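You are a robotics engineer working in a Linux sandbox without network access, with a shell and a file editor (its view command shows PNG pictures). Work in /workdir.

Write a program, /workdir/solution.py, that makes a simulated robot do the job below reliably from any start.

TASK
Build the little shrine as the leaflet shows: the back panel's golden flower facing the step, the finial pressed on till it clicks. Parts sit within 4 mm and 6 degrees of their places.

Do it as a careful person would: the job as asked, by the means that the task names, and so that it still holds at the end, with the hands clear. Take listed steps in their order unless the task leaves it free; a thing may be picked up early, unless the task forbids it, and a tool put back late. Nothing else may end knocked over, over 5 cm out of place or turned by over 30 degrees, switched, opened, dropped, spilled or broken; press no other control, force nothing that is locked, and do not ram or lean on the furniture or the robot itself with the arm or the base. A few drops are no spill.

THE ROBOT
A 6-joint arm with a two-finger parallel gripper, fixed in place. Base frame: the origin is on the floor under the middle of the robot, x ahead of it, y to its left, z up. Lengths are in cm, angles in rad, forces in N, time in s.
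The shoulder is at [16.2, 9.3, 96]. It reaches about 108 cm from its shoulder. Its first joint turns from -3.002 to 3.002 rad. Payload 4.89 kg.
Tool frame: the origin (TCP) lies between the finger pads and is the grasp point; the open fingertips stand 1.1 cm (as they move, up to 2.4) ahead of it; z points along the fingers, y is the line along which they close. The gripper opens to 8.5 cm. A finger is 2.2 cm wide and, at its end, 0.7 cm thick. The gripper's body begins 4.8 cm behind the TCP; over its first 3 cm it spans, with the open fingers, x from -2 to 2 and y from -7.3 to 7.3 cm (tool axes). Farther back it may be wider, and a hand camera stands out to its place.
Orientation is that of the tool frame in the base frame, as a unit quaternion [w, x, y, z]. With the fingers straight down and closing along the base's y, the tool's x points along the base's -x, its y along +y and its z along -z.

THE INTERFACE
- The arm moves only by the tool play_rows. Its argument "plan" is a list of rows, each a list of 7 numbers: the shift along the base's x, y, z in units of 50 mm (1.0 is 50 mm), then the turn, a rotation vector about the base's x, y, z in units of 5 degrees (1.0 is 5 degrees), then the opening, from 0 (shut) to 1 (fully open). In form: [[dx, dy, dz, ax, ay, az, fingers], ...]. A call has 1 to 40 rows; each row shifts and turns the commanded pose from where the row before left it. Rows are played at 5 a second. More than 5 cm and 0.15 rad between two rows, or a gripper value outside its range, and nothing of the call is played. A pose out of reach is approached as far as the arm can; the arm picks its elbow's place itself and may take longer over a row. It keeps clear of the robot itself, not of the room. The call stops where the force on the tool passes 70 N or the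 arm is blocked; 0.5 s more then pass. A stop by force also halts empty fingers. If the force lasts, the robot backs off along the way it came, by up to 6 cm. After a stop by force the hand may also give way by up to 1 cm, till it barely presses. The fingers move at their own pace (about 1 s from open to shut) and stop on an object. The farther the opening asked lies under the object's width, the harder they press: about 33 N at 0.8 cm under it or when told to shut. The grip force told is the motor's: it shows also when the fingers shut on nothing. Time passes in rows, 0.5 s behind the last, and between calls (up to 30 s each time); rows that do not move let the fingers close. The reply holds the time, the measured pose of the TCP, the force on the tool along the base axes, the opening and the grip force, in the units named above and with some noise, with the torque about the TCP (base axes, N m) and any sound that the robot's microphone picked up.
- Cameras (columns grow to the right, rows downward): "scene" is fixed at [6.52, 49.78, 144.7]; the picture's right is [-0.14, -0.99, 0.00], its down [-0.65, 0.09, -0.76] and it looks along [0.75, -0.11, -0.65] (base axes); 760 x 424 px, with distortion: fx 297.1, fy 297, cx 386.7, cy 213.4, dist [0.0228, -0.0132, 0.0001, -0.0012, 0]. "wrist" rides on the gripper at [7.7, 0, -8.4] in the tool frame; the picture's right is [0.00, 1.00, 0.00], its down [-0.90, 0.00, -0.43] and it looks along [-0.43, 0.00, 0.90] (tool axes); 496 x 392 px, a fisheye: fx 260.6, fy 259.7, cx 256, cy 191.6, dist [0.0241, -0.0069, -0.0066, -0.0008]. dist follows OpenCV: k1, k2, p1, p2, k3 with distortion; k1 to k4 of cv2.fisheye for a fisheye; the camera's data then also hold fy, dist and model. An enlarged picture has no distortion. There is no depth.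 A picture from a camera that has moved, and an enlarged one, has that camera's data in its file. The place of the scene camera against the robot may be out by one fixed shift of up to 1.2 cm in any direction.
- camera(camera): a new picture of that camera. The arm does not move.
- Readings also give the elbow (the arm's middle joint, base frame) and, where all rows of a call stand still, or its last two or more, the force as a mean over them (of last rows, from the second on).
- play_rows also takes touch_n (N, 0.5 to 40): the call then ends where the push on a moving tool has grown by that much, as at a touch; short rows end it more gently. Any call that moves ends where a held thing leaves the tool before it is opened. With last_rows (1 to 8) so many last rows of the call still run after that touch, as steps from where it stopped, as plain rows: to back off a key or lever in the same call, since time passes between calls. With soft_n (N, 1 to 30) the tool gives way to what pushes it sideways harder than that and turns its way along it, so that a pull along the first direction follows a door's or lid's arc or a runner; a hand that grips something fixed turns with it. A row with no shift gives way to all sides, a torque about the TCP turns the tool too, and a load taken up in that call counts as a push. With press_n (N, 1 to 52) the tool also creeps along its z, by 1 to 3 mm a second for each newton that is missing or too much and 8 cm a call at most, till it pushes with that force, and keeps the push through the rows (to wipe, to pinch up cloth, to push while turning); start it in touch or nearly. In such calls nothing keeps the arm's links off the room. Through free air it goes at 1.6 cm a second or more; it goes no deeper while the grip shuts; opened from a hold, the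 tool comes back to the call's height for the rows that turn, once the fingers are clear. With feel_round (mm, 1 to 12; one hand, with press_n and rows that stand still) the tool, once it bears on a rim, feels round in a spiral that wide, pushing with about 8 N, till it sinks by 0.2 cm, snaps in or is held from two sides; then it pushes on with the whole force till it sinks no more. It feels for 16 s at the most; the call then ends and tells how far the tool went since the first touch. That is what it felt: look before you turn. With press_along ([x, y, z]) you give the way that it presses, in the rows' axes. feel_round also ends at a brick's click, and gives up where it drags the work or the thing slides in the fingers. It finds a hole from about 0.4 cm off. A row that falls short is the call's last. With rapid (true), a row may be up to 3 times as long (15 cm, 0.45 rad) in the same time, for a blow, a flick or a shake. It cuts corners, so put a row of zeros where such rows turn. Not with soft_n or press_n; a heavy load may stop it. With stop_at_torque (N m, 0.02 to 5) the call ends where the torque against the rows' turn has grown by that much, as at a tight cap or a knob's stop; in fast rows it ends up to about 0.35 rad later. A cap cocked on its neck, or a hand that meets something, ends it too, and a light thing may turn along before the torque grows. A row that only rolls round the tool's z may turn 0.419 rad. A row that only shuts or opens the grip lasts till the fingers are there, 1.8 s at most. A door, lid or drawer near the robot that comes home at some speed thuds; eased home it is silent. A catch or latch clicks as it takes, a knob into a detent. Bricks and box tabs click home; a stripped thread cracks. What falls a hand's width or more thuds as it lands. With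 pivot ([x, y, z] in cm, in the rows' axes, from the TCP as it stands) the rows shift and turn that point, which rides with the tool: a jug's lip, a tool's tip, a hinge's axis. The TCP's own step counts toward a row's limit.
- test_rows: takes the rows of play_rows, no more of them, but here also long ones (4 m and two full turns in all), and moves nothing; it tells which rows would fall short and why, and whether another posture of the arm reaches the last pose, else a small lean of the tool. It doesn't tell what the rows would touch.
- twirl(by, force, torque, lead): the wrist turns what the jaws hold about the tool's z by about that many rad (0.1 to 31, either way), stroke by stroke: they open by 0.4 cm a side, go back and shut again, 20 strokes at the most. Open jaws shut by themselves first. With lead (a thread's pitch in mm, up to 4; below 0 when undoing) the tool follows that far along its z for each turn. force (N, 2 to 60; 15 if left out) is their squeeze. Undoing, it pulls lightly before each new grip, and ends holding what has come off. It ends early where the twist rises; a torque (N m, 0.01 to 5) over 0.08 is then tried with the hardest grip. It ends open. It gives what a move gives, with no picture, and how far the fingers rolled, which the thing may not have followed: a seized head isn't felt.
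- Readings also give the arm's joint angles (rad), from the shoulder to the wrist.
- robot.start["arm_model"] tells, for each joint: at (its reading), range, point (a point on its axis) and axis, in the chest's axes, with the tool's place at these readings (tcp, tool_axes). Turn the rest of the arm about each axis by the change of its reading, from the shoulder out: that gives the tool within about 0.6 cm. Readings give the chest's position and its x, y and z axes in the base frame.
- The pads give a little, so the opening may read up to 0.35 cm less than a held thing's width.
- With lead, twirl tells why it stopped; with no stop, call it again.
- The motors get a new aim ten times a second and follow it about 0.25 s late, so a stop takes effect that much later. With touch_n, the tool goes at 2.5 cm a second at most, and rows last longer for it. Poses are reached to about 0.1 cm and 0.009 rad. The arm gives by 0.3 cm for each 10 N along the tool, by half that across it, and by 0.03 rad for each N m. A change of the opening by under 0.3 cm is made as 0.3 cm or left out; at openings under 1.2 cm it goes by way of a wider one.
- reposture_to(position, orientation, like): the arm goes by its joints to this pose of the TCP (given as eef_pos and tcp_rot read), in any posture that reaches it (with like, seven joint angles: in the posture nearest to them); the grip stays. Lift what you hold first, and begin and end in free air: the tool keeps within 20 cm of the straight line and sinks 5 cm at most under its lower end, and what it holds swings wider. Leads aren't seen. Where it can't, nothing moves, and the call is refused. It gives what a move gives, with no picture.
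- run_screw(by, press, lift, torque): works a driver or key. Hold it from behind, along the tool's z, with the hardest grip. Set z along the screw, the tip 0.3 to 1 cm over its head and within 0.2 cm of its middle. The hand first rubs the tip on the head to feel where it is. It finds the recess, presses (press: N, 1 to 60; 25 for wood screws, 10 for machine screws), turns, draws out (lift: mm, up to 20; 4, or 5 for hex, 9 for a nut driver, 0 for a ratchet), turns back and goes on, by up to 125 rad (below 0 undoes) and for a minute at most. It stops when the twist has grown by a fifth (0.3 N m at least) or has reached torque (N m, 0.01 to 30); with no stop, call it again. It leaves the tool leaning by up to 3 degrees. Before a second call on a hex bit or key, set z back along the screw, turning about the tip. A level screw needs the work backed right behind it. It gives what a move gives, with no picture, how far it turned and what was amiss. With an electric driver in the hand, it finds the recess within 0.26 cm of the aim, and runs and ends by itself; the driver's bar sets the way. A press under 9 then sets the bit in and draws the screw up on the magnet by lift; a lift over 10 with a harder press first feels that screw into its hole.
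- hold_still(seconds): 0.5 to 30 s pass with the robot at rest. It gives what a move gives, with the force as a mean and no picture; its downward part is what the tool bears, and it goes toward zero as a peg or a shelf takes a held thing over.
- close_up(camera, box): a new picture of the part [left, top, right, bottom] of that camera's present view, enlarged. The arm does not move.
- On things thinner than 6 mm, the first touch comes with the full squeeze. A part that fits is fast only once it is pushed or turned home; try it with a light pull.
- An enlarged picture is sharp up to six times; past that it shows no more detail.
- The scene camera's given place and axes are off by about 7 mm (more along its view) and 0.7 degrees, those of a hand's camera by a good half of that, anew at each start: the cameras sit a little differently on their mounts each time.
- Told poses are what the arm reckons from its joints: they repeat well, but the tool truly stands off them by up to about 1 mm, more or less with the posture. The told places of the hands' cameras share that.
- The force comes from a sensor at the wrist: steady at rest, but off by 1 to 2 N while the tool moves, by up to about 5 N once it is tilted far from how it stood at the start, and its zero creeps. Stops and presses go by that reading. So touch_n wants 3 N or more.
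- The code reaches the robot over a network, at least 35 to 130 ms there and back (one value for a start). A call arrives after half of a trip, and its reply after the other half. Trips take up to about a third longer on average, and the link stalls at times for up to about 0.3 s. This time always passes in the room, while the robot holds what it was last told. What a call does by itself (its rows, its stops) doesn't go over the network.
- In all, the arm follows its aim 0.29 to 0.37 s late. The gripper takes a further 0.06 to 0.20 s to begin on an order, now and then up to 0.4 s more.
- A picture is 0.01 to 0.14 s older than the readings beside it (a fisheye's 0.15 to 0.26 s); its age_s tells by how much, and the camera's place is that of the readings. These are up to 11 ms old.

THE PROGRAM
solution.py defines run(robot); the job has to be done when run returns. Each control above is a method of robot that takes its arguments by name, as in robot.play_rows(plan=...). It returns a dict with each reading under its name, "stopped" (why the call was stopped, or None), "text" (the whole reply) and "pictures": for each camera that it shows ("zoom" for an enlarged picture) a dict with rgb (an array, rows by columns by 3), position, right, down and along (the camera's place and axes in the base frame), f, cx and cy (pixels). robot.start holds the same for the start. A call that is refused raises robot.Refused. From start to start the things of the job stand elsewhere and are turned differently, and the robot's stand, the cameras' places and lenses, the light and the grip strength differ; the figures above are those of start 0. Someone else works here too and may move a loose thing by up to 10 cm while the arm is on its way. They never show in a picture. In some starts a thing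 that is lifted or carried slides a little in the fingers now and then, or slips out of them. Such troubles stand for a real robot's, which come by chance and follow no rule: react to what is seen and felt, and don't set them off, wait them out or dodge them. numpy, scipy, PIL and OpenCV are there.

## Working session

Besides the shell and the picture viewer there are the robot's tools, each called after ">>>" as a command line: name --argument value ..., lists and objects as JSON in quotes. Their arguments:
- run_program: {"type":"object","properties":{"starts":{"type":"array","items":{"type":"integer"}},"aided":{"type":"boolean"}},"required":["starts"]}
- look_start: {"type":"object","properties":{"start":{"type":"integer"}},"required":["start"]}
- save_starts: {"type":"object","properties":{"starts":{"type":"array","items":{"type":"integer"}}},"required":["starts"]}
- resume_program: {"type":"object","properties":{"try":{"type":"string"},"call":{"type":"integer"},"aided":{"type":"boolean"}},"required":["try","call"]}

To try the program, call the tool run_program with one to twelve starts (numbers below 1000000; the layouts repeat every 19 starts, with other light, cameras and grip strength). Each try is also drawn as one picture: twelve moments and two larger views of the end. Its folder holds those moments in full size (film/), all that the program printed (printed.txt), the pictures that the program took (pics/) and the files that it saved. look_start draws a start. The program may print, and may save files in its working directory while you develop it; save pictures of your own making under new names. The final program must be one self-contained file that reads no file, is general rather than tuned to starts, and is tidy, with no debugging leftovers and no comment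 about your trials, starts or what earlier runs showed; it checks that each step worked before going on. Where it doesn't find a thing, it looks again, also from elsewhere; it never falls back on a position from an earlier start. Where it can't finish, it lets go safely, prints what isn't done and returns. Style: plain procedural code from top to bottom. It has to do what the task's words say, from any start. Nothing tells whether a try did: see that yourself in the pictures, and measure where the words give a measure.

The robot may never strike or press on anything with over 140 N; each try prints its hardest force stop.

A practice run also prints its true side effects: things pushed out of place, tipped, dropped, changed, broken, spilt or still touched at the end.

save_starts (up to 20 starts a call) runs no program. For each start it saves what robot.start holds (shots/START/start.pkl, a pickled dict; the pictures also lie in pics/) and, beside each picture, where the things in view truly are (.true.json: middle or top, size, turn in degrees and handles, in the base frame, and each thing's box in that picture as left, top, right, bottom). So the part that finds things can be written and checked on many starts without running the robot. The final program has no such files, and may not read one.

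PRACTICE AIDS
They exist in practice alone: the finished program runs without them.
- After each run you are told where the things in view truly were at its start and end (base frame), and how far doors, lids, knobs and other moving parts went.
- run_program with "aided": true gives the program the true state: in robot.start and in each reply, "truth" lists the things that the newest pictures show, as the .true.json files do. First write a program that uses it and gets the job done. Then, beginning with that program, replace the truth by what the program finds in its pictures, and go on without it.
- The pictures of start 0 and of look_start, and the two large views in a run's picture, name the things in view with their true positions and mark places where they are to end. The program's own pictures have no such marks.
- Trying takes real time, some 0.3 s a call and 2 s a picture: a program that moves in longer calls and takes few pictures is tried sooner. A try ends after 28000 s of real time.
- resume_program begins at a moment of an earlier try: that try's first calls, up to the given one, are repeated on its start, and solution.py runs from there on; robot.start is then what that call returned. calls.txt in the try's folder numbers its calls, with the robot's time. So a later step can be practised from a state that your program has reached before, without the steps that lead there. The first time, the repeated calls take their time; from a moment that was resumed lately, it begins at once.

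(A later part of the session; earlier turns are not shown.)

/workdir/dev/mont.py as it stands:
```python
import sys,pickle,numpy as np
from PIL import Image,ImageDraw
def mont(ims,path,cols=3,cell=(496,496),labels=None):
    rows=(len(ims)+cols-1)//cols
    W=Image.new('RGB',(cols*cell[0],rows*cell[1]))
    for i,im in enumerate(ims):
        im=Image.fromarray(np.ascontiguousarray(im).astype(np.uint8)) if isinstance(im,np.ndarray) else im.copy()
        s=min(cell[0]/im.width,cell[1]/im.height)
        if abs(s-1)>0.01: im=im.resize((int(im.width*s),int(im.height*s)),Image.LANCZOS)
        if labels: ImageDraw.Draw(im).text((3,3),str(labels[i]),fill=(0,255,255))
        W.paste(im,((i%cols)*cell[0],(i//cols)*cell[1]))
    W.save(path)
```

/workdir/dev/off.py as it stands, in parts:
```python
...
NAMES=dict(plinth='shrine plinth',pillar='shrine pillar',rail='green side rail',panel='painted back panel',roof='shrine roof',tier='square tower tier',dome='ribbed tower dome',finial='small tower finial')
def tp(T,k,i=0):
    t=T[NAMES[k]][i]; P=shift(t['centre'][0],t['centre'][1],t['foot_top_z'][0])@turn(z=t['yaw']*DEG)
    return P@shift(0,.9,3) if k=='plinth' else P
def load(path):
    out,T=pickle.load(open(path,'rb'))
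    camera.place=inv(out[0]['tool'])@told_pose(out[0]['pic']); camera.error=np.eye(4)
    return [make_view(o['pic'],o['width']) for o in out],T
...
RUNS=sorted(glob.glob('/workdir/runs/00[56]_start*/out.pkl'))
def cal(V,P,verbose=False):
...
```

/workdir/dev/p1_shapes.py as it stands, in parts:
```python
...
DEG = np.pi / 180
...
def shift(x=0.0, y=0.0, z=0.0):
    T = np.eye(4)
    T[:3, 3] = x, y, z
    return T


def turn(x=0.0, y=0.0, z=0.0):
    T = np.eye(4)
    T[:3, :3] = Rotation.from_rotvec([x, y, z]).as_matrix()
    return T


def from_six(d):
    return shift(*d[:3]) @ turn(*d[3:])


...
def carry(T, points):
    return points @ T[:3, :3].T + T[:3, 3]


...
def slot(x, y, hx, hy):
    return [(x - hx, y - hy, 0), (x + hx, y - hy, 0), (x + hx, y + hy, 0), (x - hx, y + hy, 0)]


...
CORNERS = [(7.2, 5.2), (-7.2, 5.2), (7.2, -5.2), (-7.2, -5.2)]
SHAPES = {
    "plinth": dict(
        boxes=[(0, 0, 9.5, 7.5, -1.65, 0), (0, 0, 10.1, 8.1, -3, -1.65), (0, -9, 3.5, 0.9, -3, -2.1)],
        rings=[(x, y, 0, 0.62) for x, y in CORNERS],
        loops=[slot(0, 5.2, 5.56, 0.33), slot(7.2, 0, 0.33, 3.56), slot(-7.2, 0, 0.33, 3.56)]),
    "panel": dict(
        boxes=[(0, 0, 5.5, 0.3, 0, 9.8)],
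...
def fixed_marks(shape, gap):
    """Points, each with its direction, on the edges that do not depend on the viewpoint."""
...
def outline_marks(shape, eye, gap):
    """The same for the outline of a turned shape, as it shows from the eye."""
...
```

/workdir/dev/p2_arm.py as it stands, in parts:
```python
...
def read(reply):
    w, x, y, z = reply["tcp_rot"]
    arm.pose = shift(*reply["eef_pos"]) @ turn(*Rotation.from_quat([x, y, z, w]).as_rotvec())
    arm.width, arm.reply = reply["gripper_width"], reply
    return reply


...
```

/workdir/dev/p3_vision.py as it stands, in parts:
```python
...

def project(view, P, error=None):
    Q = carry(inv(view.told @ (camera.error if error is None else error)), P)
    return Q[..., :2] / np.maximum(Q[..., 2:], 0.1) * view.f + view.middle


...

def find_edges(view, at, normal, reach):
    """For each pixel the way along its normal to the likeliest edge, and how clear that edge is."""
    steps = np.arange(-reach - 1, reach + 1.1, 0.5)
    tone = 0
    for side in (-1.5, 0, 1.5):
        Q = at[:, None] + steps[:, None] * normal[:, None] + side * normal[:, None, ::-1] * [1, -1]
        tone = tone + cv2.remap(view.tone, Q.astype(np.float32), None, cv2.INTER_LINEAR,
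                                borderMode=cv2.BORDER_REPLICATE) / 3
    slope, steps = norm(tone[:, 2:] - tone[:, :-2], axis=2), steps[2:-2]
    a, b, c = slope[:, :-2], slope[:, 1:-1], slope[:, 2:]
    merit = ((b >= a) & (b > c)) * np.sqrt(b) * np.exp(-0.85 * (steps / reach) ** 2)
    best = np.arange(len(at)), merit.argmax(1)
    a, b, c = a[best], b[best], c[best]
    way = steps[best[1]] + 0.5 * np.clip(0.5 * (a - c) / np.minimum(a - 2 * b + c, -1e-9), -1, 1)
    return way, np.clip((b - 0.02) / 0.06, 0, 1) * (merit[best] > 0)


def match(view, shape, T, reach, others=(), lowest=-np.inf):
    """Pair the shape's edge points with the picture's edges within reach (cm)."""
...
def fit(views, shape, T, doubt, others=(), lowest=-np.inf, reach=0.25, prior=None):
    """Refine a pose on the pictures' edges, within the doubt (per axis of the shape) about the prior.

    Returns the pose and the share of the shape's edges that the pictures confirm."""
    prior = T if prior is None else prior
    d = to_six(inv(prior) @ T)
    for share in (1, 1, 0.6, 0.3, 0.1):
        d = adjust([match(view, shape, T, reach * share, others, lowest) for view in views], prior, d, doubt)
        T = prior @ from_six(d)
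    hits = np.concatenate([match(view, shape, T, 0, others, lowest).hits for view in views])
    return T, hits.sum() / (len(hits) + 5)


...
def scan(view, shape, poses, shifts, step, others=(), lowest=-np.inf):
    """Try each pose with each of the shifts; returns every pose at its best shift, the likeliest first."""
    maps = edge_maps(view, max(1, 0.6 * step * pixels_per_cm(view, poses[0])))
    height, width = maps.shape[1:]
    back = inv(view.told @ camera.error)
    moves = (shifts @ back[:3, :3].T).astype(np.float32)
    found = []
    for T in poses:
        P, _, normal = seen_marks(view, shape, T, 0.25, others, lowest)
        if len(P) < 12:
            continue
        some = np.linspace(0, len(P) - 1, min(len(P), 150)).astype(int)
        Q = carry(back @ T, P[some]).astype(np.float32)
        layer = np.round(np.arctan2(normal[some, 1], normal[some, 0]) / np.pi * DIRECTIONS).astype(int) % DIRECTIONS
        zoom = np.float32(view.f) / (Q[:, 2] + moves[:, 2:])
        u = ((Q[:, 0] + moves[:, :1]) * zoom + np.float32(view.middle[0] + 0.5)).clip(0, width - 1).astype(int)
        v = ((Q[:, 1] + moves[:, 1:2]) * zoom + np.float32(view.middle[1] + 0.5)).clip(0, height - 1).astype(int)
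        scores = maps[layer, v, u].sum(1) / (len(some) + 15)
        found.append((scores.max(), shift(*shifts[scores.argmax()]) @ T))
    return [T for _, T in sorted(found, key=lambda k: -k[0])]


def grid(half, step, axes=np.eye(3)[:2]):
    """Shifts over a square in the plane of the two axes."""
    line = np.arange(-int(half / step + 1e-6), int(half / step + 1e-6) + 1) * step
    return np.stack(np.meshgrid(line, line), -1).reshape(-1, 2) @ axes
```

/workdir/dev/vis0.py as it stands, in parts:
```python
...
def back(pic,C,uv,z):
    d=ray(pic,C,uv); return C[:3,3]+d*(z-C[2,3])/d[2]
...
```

View /tmp/a.png

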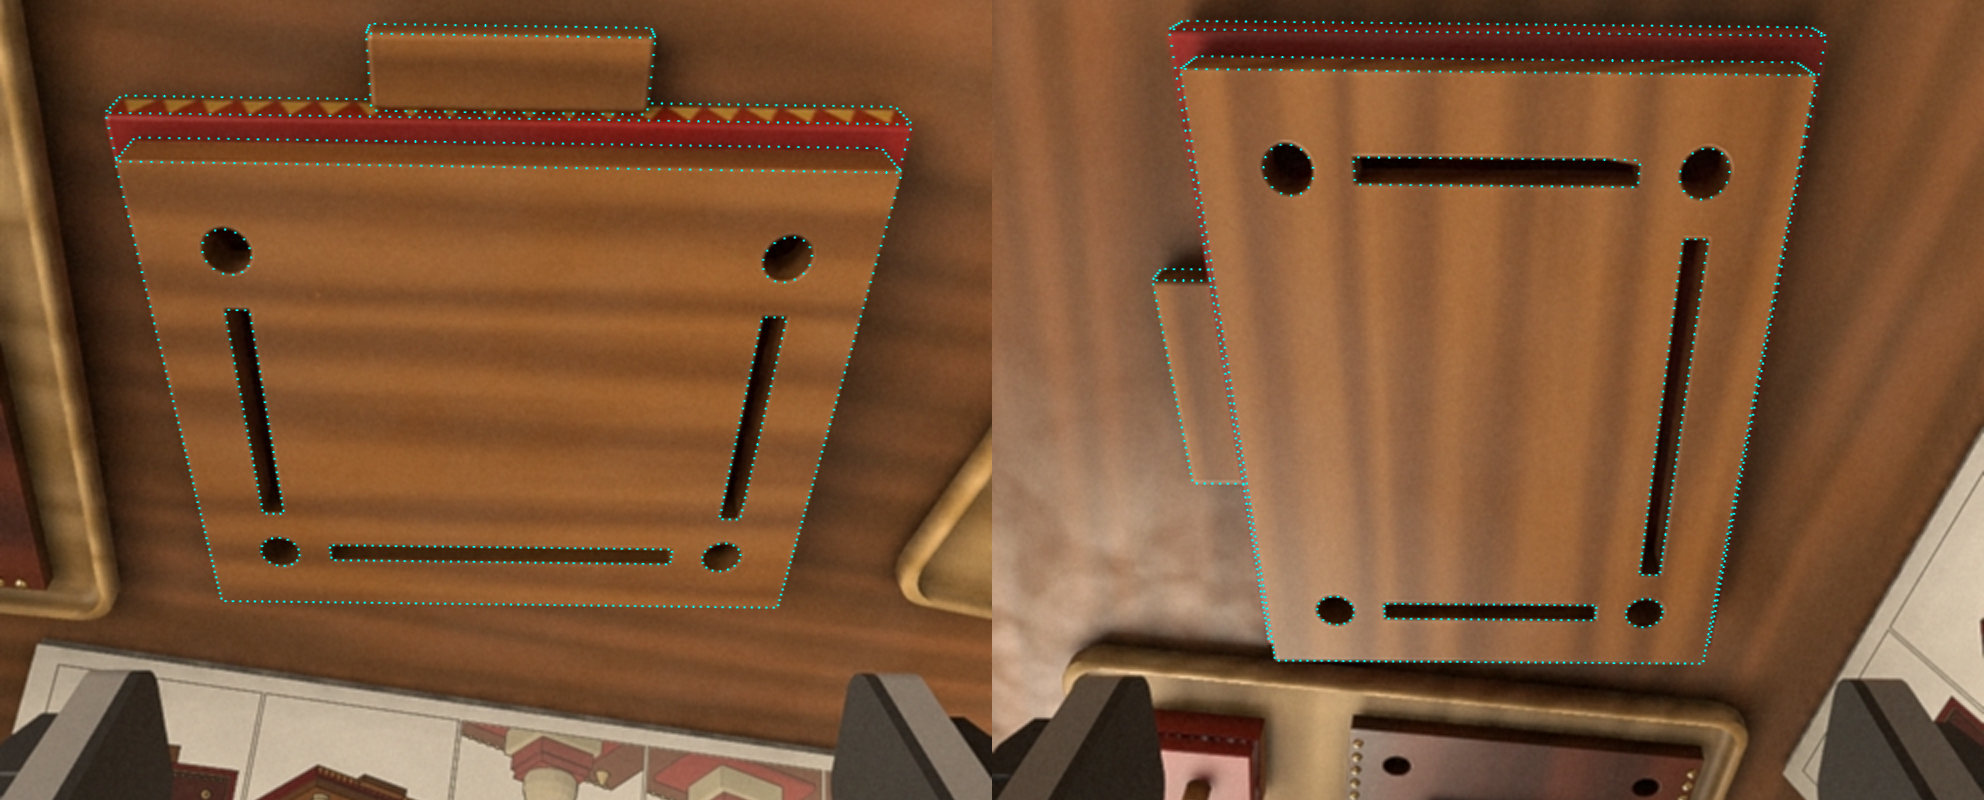

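```bash
cd /workdir; cat >> dev/off.py <<'E'
from scipy.spatial import cKDTree
def fitdims(build,par,obs,its=(.2,.12,.08,.05,.03,.03),prior=.1):
    """obs: list of dict(view,T,doubt,error,others,lowest); per-observation pose + shared dims"""
    keys=list(par); x=np.array([par[k] for k in keys],float); x0=x.copy()
    for o in obs: o['d']=np.zeros(6)
    for reach in its:
        S=build(*x); H=np.diag(np.full(len(x),1/prior**2)); g=H@(x-x0); back=[]; hits=[]
        SS=[build(*(x+.003*e)) for e in np.eye(len(x))]
        for o in obs:
            camera.error=o['error']; v=o['view']; T=o['T']@from_six(o['d'])
            k=match(v,S,T,reach,o.get('others',()),o.get('lowest',-np.inf)); hits.append(k.hits.mean())
            eye=carry(inv(T),(v.told@camera.error)[:3,3])
            def res(S,d):
                F=np.vstack([fixed_marks(S,.03),*outline_marks(S,eye,.03)]); j=cKDTree(F[:,:3]).query(k.P)[1]
                Q=F[j,:3]+((k.P-F[j,:3])*F[j,3:]).sum(1)[:,None]*F[j,3:]
                return ((project(v,carry(o['T']@from_six(d),Q))-k.at)*k.normal).sum(1)
            r=res(S,o['d']); A=np.array([res(S,o['d']+1e-4*e)-r for e in np.eye(6)])/1e-4
            B=np.clip(np.array([res(s,o['d'])-r for s in SS])/.003,-300,300)
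            w=k.weight/(1+(r/k.spread)**2)**2; st=np.diag(1/np.square(o['doubt']))
            AA=np.linalg.inv(A*w@A.T+st); AB=A*w@B.T; ga=A*w@r+st@o['d']
            H+=B*w@B.T-AB.T@AA@AB; g+=B*w@r-AB.T@AA@ga; back.append((AA,AB,ga))
        dx=-np.linalg.solve(H,g); x+=dx
        for o,(AA,AB,ga) in zip(obs,back): o['d']-=AA@(ga+AB@dx)
    sd=np.sqrt(np.diag(np.linalg.inv(H)))
    print(' '.join(f'{k}={v:.3f}({s:.3f})' for k,v,s in zip(keys,x,sd)),'hits',np.mean(hits).round(2))
    return x
E
cat > /tmp/t3.py <<'E'
exec(open('/workdir/dev/off.py').read())
obs=[]
for r in RUNS:
    V,T=load(r); P=cal(V[1:4],tp(T,'plinth'))
    obs+=[dict(view=v,T=P,doubt=[1,1,.5,.01,.01,.1],error=camera.error) for v in V[1:4]]
def build(tx,ty,h,sx,sy,b,px,py,ph,r,w,l1,l2):
    return dict(boxes=[(0,0,tx,ty,-h,0),(0,0,sx,sy,-b,-h),(0,-(sy+py)/2,px,(py-sy)/2,-b,-ph)],rings=[(x,y,0,r) for x,y in CORNERS],loops=[slot(0,5.2,l1,w),slot(7.2,0,w,l2),slot(-7.2,0,w,l2)])
fitdims(build,dict(tx=9.5,ty=7.5,h=1.65,sx=10.1,sy=8.1,b=3,px=3.5,py=9.9,ph=2.1,r=.62,w=.33,l1=5.56,l2=3.56),obs,its=(.3,.2,.2,.12,.08,.05,.03,.03))
print(np.mean([o['d'] for o in obs],0))
E
python /tmp/t3.py
```

```text
tx=9.491(0.001) ty=7.483(0.001) h=1.465(0.002) sx=10.035(0.001) sy=8.057(0.001) b=2.791(0.005) px=3.488(0.002) py=9.867(0.001) ph=2.175(0.005) r=0.607(0.001) w=0.315(0.001) l1=5.541(0.003) l2=3.535(0.002) hits 0.87
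[-0.009 -0.028  0.036  0.002  0.002  0.   ]
```

```bash
cd /workdir; python - <<'E'
s=open('dev/p1_shapes.py').read()
a=s.index('        boxes=[(0, 0, 9.5, 7.5'); b=s.index('    "panel": dict(')
s=s[:a]+'''        boxes=[(0, 0, 9.5, 7.49, -1.5, 0), (0, 0, 10.05, 8.05, -2.85, -1.5), (0, -8.96, 3.5, 0.91, -2.9, -2.2)],
        rings=[(x, y, 0, 0.61) for x, y in CORNERS],
        loops=[slot(0, 5.2, 5.55, 0.32), slot(7.2, 0, 0.32, 3.54), slot(-7.2, 0, 0.32, 3.54)]),
'''+s[b:]
open('dev/p1_shapes.py','w').write(s)
E
cat > /tmp/t4.py <<'E'
exec(open('/workdir/dev/off.py').read())
SYM=dict(panel=360,rail=180,pillar=0,roof=180,tier=90,dome=0,finial=0)
for r in RUNS:
    V,T=load(r); P=cal(V[1:4],tp(T,'plinth')); print(r[-20:],[round(tp(T,k)[2,3],2) for k in SYM])
    for kind,v,side,low in (('panel',4,-26,1.3),('rail',4,-26,1.3),('pillar',4,-26,1.3),('roof',5,27,-1),('tier',5,27,-1),('dome',5,27,-1),('finial',5,27,-1)):
        t=time.time(); S=SHAPES[kind]; c0=carry(P,np.array([side,0,0])); z=74.7 if kind=='pillar' else 74.5
        yaws=np.arange(0,SYM[kind],6)*DEG if SYM[kind] else [0]
        cell,st=(12,.4) if SYM[kind] else (6,.25)
        poses=[shift(c0[0]+x,c0[1]+y,z)@turn(z=a) for x,y,_ in grid(18,cell) for a in yaws]
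        c=scan(V[v],S,poses,grid(cell/2,st),st,lowest=low)
        res=[fit([V[v]],S,k,[1,1,.1,.02,.02,.1],reach=.4,lowest=low) for k in c[:8]]
        res.sort(key=lambda x:-x[1])
        tr=[tp(T,kind,i) for i in range(len(T[NAMES[kind]]))]
        print('  ',kind,'%.1fs'%(time.time()-t),' '.join('%.2f:%.1f'%(q,min(norm((k-x)[:2,3]) for x in tr)) for k,q in res))
E
python /tmp/t4.py | sed 's/np.float64//g'
```

```text
s/005_start0/out.pkl [(74.5), (74.5), (74.7), (74.5), (74.5), (74.5), (74.5)]
   panel 1.2s 0.64:0.5 0.56:13.9 0.40:11.3 0.36:10.6 0.35:14.9 0.34:10.8 0.31:10.8 0.25:10.6
   rail 0.7s 0.71:31.8 0.63:15.5 0.63:15.9 0.61:28.2 0.54:14.8 0.52:15.5 0.52:17.1 0.42:16.0
   pillar 0.3s 0.78:0.4 0.75:0.3 0.74:0.4 0.71:0.4 0.41:22.2 0.39:0.9 0.34:7.9 0.27:13.0
   roof 1.0s 0.83:0.1 0.83:0.1 0.70:0.1 0.67:0.4 0.51:0.0 0.44:0.2 0.40:0.1 0.40:0.4
   tier 0.4s 0.67:0.4 0.65:0.4 0.64:0.4 0.57:0.4 0.54:0.3 0.44:17.4 0.41:0.3 0.37:14.6
   dome 0.2s 0.73:0.4 0.45:20.8 0.42:21.7 0.40:7.0 0.37:19.9 0.35:13.6 0.35:22.4 0.32:8.0
   finial 0.2s 0.75:0.5 0.75:0.5 0.47:6.8 0.39:15.1 0.37:24.2 0.36:26.2 0.34:26.0 0.27:17.9
/005_start10/out.pkl [(74.5), (74.5), (74.7), (74.5), (74.5), (74.5), (74.5)]
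   panel 1.2s 0.89:0.2 0.84:0.1 0.66:0.7 0.48:11.1 0.40:10.6 0.37:11.2 0.35:11.0 0.34:10.6
   rail 0.7s 0.77:15.7 0.72:1.6 0.69:31.9 0.68:31.5 0.67:31.7 0.54:31.8 0.52:14.1 0.37:15.1
   pillar 0.3s 0.75:0.1 0.72:0.0 0.70:0.3 0.69:0.1 0.49:24.4 0.39:22.6 0.38:21.3 0.30:12.3
   roof 1.3s 0.88:0.2 0.88:0.2 0.53:0.3 0.46:0.1 0.39:11.0 0.39:3.2 0.37:2.1 0.30:3.6
   tier 0.6s 0.78:0.1 0.77:0.1 0.76:0.1 0.76:0.1 0.70:0.1 0.57:0.1 0.39:14.6 0.34:17.2
   dome 0.2s 0.73:0.1 0.43:21.1 0.37:13.9 0.35:12.7 0.35:12.7 0.33:16.3 0.33:21.8 0.29:18.3
   finial 0.2s 0.77:0.1 0.45:6.8 0.39:15.3 0.37:17.9 0.32:25.6 0.32:19.7 0.24:17.4 0.24:17.4
/006_start12/out.pkl [(74.5), (74.5), (74.7), (74.5), (74.5), (74.5), (74.5)]
   panel 1.3s 0.75:0.3 0.74:0.1 0.62:0.1 0.50:11.0 0.50:11.1 0.41:11.0 0.36:10.4 0.34:10.4
   rail 0.7s 0.94:0.9 0.72:31.6 0.72:31.7 0.71:31.3 0.70:32.9 0.43:15.1 0.40:35.6 0.39:14.0
   pillar 0.3s 0.76:0.1 0.71:0.1 0.70:0.1 0.69:0.1 0.49:22.9 0.42:11.0 0.39:28.1 0.36:6.2
   roof 1.1s 0.76:0.1 0.75:0.1 0.46:0.1 0.36:14.3 0.35:2.5 0.35:6.2 0.34:0.7 0.31:14.4
   tier 0.5s 0.79:0.1 0.79:0.1 0.79:0.1 0.79:0.1 0.67:0.1 0.55:0.0 0.35:14.5 0.35:14.5
   dome 0.2s 0.83:0.0 0.45:21.3 0.43:19.5 0.42:19.8 0.41:11.3 0.41:10.8 0.35:8.9 0.28:23.9
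   finial 0.2s 0.70:0.1 0.70:0.1 0.56:0.5 0.56:0.5 0.39:16.2 0.37:15.1 0.30:15.4 0.28:14.1
/006_start15/out.pkl [(74.5), (74.5), (74.7), (74.5), (74.5), (74.5), (74.5)]
   panel 1.5s 0.89:0.2 0.89:0.2 0.74:19.8 0.71:0.7 0.62:0.4 0.43:11.6 0.41:22.1 0.37:10.1
   rail 0.8s 0.78:7.0 0.74:15.5 0.73:15.5 0.59:6.8 0.57:7.0 0.55:15.7 0.44:34.2 0.38:15.6
   pillar 0.3s 0.77:0.1 0.75:0.1 0.75:0.2 0.75:0.1 0.47:21.9 0.44:0.8 0.42:1.1 0.36:6.8
   roof 1.3s 0.78:0.1 0.62:0.1 0.48:0.3 0.32:0.2 0.28:14.4 0.27:14.6 0.27:2.6 0.27:14.3
   tier 0.5s 0.76:0.1 0.74:0.1 0.74:0.1 0.73:0.1 0.73:0.1 0.61:0.1 0.43:17.6 0.34:14.0
   dome 0.2s 0.82:0.2 0.47:21.2 0.42:19.1 0.41:21.7 0.37:11.2 0.33:11.1 0.30:6.8 0.24:5.2
   finial 0.2s 0.71:0.1 0.42:23.8 0.37:7.1 0.32:16.6 0.29:5.7 0.27:14.8 0.27:12.5 0.25:14.8
/006_start17/out.pkl [(74.5), (74.5), (74.7), (74.5), (74.5), (74.5), (74.5)]
   panel 1.7s 0.90:13.5 0.90:0.3 0.90:0.3 0.81:1.1 0.81:22.6 0.61:0.3 0.53:0.4 0.49:16.5
   rail 0.9s 0.92:6.6 0.84:0.1 0.83:0.1 0.71:6.0 0.70:6.0 0.62:15.8 0.46:9.4 0.45:15.5
   pillar 0.3s 0.78:0.0 0.76:0.2 0.76:0.2 0.42:1.2 0.38:3.0 0.35:17.1 0.33:13.2 0.30:13.7
   roof 1.3s 0.90:0.1 0.89:0.1 0.54:0.2 0.37:0.1 0.34:2.8 0.31:14.3 0.29:14.4 0.27:2.7
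   tier 0.6s 0.79:0.2 0.78:0.2 0.78:0.2 0.62:0.1 0.54:0.3 0.51:0.1 0.37:14.1 0.31:30.1
   dome 0.3s 0.81:0.1 0.42:19.5 0.40:33.8 0.40:21.2 0.34:22.1 0.31:29.4 0.27:30.6 0.26:4.3
   finial 0.2s 0.73:0.1 0.55:36.3 0.43:24.1 0.35:14.6 0.34:5.4 0.33:17.0 0.27:6.5 0.25:14.8
s/006_start6/out.pkl [(74.5), (74.5), (74.7), (74.5), (74.5), (74.5), (74.5)]
   panel 1.6s 0.88:0.1 0.67:0.6 0.58:0.6 0.49:13.3 0.31:10.6 0.30:10.7 0.28:11.2 0.28:11.1
   rail 0.9s 0.92:1.2 0.73:32.1 0.72:29.2 0.62:14.4 0.48:14.9 0.47:15.1 0.30:30.9 0.22:19.4
   pillar 0.3s 0.76:0.2 0.76:0.0 0.75:0.0 0.71:0.1 0.70:0.3 0.40:6.8 0.39:19.5 0.25:12.8
   roof 1.3s 0.74:0.1 0.55:0.1 0.48:0.1 0.35:3.1 0.34:0.1 0.34:6.3 0.30:14.7 0.27:2.7
   tier 0.6s 0.79:0.2 0.79:0.2 0.79:0.2 0.79:0.3 0.78:0.2 0.52:0.3 0.38:14.4 0.35:14.5
   dome 0.3s 0.84:0.2 0.40:21.2 0.37:11.0 0.37:20.7 0.37:22.3 0.32:9.0 0.31:6.9 0.29:15.5
   finial 0.2s 0.77:0.2 0.39:25.9 0.38:1.2 0.33:18.6 0.30:14.9 0.30:14.9 0.29:19.7 0.27:16.3
s/006_start7/out.pkl [(74.5), (74.5), (74.7), (74.5), (74.5), (74.5), (74.5)]
   panel 1.6s 0.94:22.9 0.88:0.1 0.88:0.1 0.68:0.1 0.64:0.2 0.59:23.1 0.53:22.8 0.50:20.6
   rail 0.8s 0.87:6.4 0.83:6.4 0.67:0.2 0.66:30.7 0.63:0.2 0.52:18.8 0.43:0.7 0.25:29.5
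   pillar 0.3s 0.80:0.0 0.72:0.1 0.72:0.1 0.70:0.1 0.54:21.5 0.46:0.8 0.46:1.2 0.35:11.9
   roof 1.3s 0.85:0.0 0.84:0.1 0.39:0.1 0.37:2.5 0.37:0.4 0.33:5.6 0.29:2.5 0.28:2.4
   tier 0.6s 0.87:0.0 0.87:0.0 0.85:0.1 0.63:0.3 0.61:0.2 0.60:0.2 0.35:14.0 0.34:14.1
   dome 0.2s 0.79:0.2 0.47:19.8 0.47:21.2 0.46:19.1 0.45:18.9 0.41:25.7 0.39:28.2 0.27:6.9
   finial 0.2s 0.70:0.1 0.38:23.8 0.33:14.8 0.31:16.5 0.30:12.6 0.29:14.6 0.29:13.2 0.24:12.7
s/006_start9/out.pkl [(74.5), (74.5), (74.7), (74.5), (74.5), (74.5), (74.5)]
   panel 1.3s 0.88:0.3 0.88:0.3 0.86:0.2 0.86:0.2 0.86:0.2 0.70:0.3 0.70:0.3 0.57:0.7
   rail 0.7s 0.76:0.1 0.74:17.0 0.73:12.2 0.59:14.5 0.57:16.7 0.52:16.8 0.48:6.1 0.39:7.4
   pillar 0.3s 0.72:0.1 0.72:0.1 0.71:0.1 0.70:0.1 0.68:0.1 0.39:4.3 0.32:12.4 0.30:5.9
   roof 1.2s 0.85:0.2 0.61:0.1 0.48:2.2 0.46:0.1 0.45:3.2 0.38:3.3 0.37:2.1 0.31:2.9
   tier 0.5s 0.39:13.7 0.39:13.7 0.34:13.6 0.34:13.6 0.32:7.0 0.31:8.1 0.31:6.9 0.30:13.5
   dome 0.2s 0.81:0.2 0.81:0.2 0.45:19.6 0.45:6.3 0.41:19.3 0.41:19.3 0.35:9.7 0.32:10.7
   finial 0.2s 0.46:38.4 0.46:40.4 0.39:19.5 0.38:0.5 0.36:26.1 0.30:14.6 0.30:11.7 0.22:11.4
```

```bash
cd /workdir; python - <<'E'
s=open('dev/p3_vision.py').read()
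s=s.replace('''def project(view''','''def only_near(view, colour, reach):
    """The view with its edges wiped out wherever the colour is not within reach (pixels)."""
    r, g, b = cv2.GaussianBlur(view.rgb.astype(np.float32), (0, 0), 0.7).transpose(2, 0, 1)
    mask = (g > 1.08 * r + 2) & (g > b) if colour == "green" else (r > 2.1 * g + 8) & (r > 2 * b)
    far = cv2.distanceTransform((~mask).astype(np.uint8), cv2.DIST_L2, 3)
    keep = np.clip(2 - far / reach, 0, 1)[..., None]
    return SimpleNamespace(**{**vars(view), "tone": keep * view.tone + (1 - keep) * cv2.GaussianBlur(view.tone, (0, 0), 8)})


def project(view''',1)
s=s.replace('''def find_edges(''','''def rarity(normal):
    """Weights that keep many parallel edge points from outvoting the few across them."""
    doubled = (normal @ [1, 1j]) ** 2
    alike = np.exp(4 * (np.outer(doubled, doubled.conj()).real - 1)).sum(1)
    return alike ** -0.7 / np.sum(alike ** -0.7)


def find_edges(''',1)
s=s.replace('''    hits = np.concatenate([match(view, shape, T, 0, others, lowest).hits for view in views])
    return T, hits.sum() / (len(hits) + 5)
''','''    last = [match(view, shape, T, 0, others, lowest) for view in views]
    return T, np.mean([k.hits @ rarity(k.normal) * len(k.P) / (len(k.P) + 5) for k in last])
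''')
s=s.replace('scores = maps[layer, v, u].sum(1) / (len(some) + 15)','scores = maps[layer, v, u] @ rarity(normal[some]) * len(some) / (len(some) + 15)')
open('dev/p3_vision.py','w').write(s)
s=open('/tmp/t4.py').read()
s=s.replace("        c=scan(V[v]","        W=only_near(V[v],dict(panel='red',rail='green')[kind],5) if kind in('panel','rail') else V[v]\n        c=scan(W").replace("fit([V[v]]","fit([W]").replace("for k,q in res))","for k,q in res[:6]))")
open('/tmp/t4.py','w').write(s)
E
python /tmp/t4.py | sed 's/np.float64//g' | grep -v "roof\|dome\|out.pkl"
```

```text
   panel 1.4s 0.85:0.1 0.68:0.3 0.66:0.2 0.65:0.6 0.65:0.5 0.55:0.3
   rail 0.9s 0.95:0.5 0.95:0.5 0.74:0.4 0.49:0.6 0.48:0.4 0.40:0.4
   pillar 0.4s 0.77:0.4 0.74:0.3 0.71:0.4 0.71:0.4 0.40:0.9 0.36:7.9
   tier 0.5s 0.66:0.4 0.65:0.4 0.65:0.4 0.61:0.4 0.57:0.3 0.48:0.3
   finial 0.2s 0.74:0.5 0.74:0.5 0.47:15.8 0.46:6.8 0.40:15.1 0.37:24.2
   panel 1.4s 0.87:0.2 0.80:0.1 0.67:0.4 0.66:18.0 0.65:0.0 0.63:0.2
   rail 0.8s 0.68:0.4 0.68:0.4 0.68:0.0 0.68:0.0 0.48:33.3 0.45:0.4
   pillar 0.3s 0.74:0.1 0.71:0.0 0.69:0.3 0.68:0.1 0.62:0.1 0.34:23.3
   tier 0.6s 0.76:0.1 0.75:0.1 0.75:0.1 0.74:0.1 0.70:0.1 0.59:0.1
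   finial 0.2s 0.77:0.1 0.45:6.8 0.45:15.6 0.39:15.3 0.36:17.9 0.32:25.6
   panel 1.5s 0.86:0.2 0.81:0.1 0.78:0.3 0.66:0.0 0.66:0.2 0.62:0.5
   rail 0.8s 0.90:0.4 0.89:0.4 0.89:0.4 0.50:1.1 0.41:0.7 0.32:0.7
   pillar 0.3s 0.74:0.1 0.69:0.1 0.68:0.1 0.68:0.1 0.46:22.2 0.43:11.0
   tier 0.5s 0.75:0.1 0.75:0.1 0.74:0.1 0.74:0.1 0.65:0.1 0.59:0.0
   finial 0.2s 0.70:0.1 0.70:0.1 0.56:0.5 0.56:0.5 0.39:16.2 0.37:15.1
   panel 1.5s 0.89:0.2 0.88:0.2 0.72:0.2 0.70:0.1 0.69:0.7 0.62:0.4
   rail 0.9s 0.78:0.1 0.71:0.6 0.67:0.2 0.66:0.5 0.63:0.3 0.43:0.4
   pillar 0.3s 0.76:0.1 0.74:0.1 0.73:0.1 0.73:0.1 0.44:0.8 0.43:1.0
   tier 0.5s 0.74:0.0 0.73:0.1 0.71:0.1 0.70:0.1 0.70:0.1 0.65:0.1
   finial 0.2s 0.72:0.1 0.39:23.8 0.36:7.0 0.35:12.5 0.34:16.6 0.31:5.7
   panel 1.6s 0.90:0.3 0.90:0.3 0.90:0.3 0.85:0.4 0.71:1.9 0.63:0.3
   rail 0.8s 0.83:0.2 0.83:0.1 0.83:0.1 0.76:0.1 0.60:0.1 0.58:0.1
   pillar 0.3s 0.76:0.0 0.75:0.2 0.74:0.2 0.43:1.3 0.38:3.0 0.34:17.2
   tier 0.5s 0.80:0.2 0.80:0.2 0.80:0.2 0.70:0.1 0.57:0.1 0.57:0.2
   finial 0.2s 0.73:0.1 0.55:36.3 0.43:24.1 0.33:5.3 0.32:14.6 0.31:17.0
   panel 1.5s 0.87:0.1 0.87:0.1 0.71:0.1 0.68:0.5 0.59:0.4 0.57:0.5
   rail 0.8s 0.80:0.4 0.78:0.4 0.76:0.4 0.69:0.4 0.48:0.7 0.45:1.2
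   pillar 0.3s 0.74:0.2 0.73:0.0 0.73:0.0 0.69:0.1 0.67:0.3 0.37:6.8
   tier 0.6s 0.77:0.2 0.76:0.2 0.76:0.2 0.76:0.2 0.75:0.2 0.55:0.3
   finial 0.2s 0.78:0.2 0.39:25.9 0.37:1.2 0.34:18.5 0.30:16.5 0.29:14.9
   panel 1.5s 0.89:0.1 0.89:0.1 0.87:0.1 0.76:0.0 0.72:0.1 0.68:0.2
   rail 0.8s 0.68:0.2 0.64:0.2 0.63:0.1 0.59:1.0 0.49:1.0 0.49:0.4
   pillar 0.3s 0.78:0.0 0.71:0.1 0.71:0.1 0.69:0.1 0.51:21.5 0.50:1.2
   tier 0.5s 0.86:0.0 0.85:0.0 0.85:0.1 0.65:0.3 0.63:0.2 0.60:0.1
   finial 0.2s 0.70:0.1 0.38:23.8 0.32:14.8 0.32:16.5 0.31:12.6 0.29:14.6
   panel 1.5s 0.86:0.2 0.86:0.2 0.78:0.5 0.71:0.3 0.71:0.3 0.64:0.8
   rail 0.8s 0.81:0.7 0.80:0.7 0.71:0.4 0.70:0.4 0.58:0.7 0.55:0.6
   pillar 0.3s 0.69:0.1 0.69:0.1 0.68:0.1 0.66:0.1 0.63:0.1 0.38:4.3
   tier 0.5s 0.36:8.1 0.36:8.0 0.35:6.9 0.34:15.2 0.34:8.1 0.33:8.1
   finial 0.2s 0.48:40.5 0.46:38.4 0.43:23.9 0.38:0.6 0.37:19.4 0.32:11.4
```

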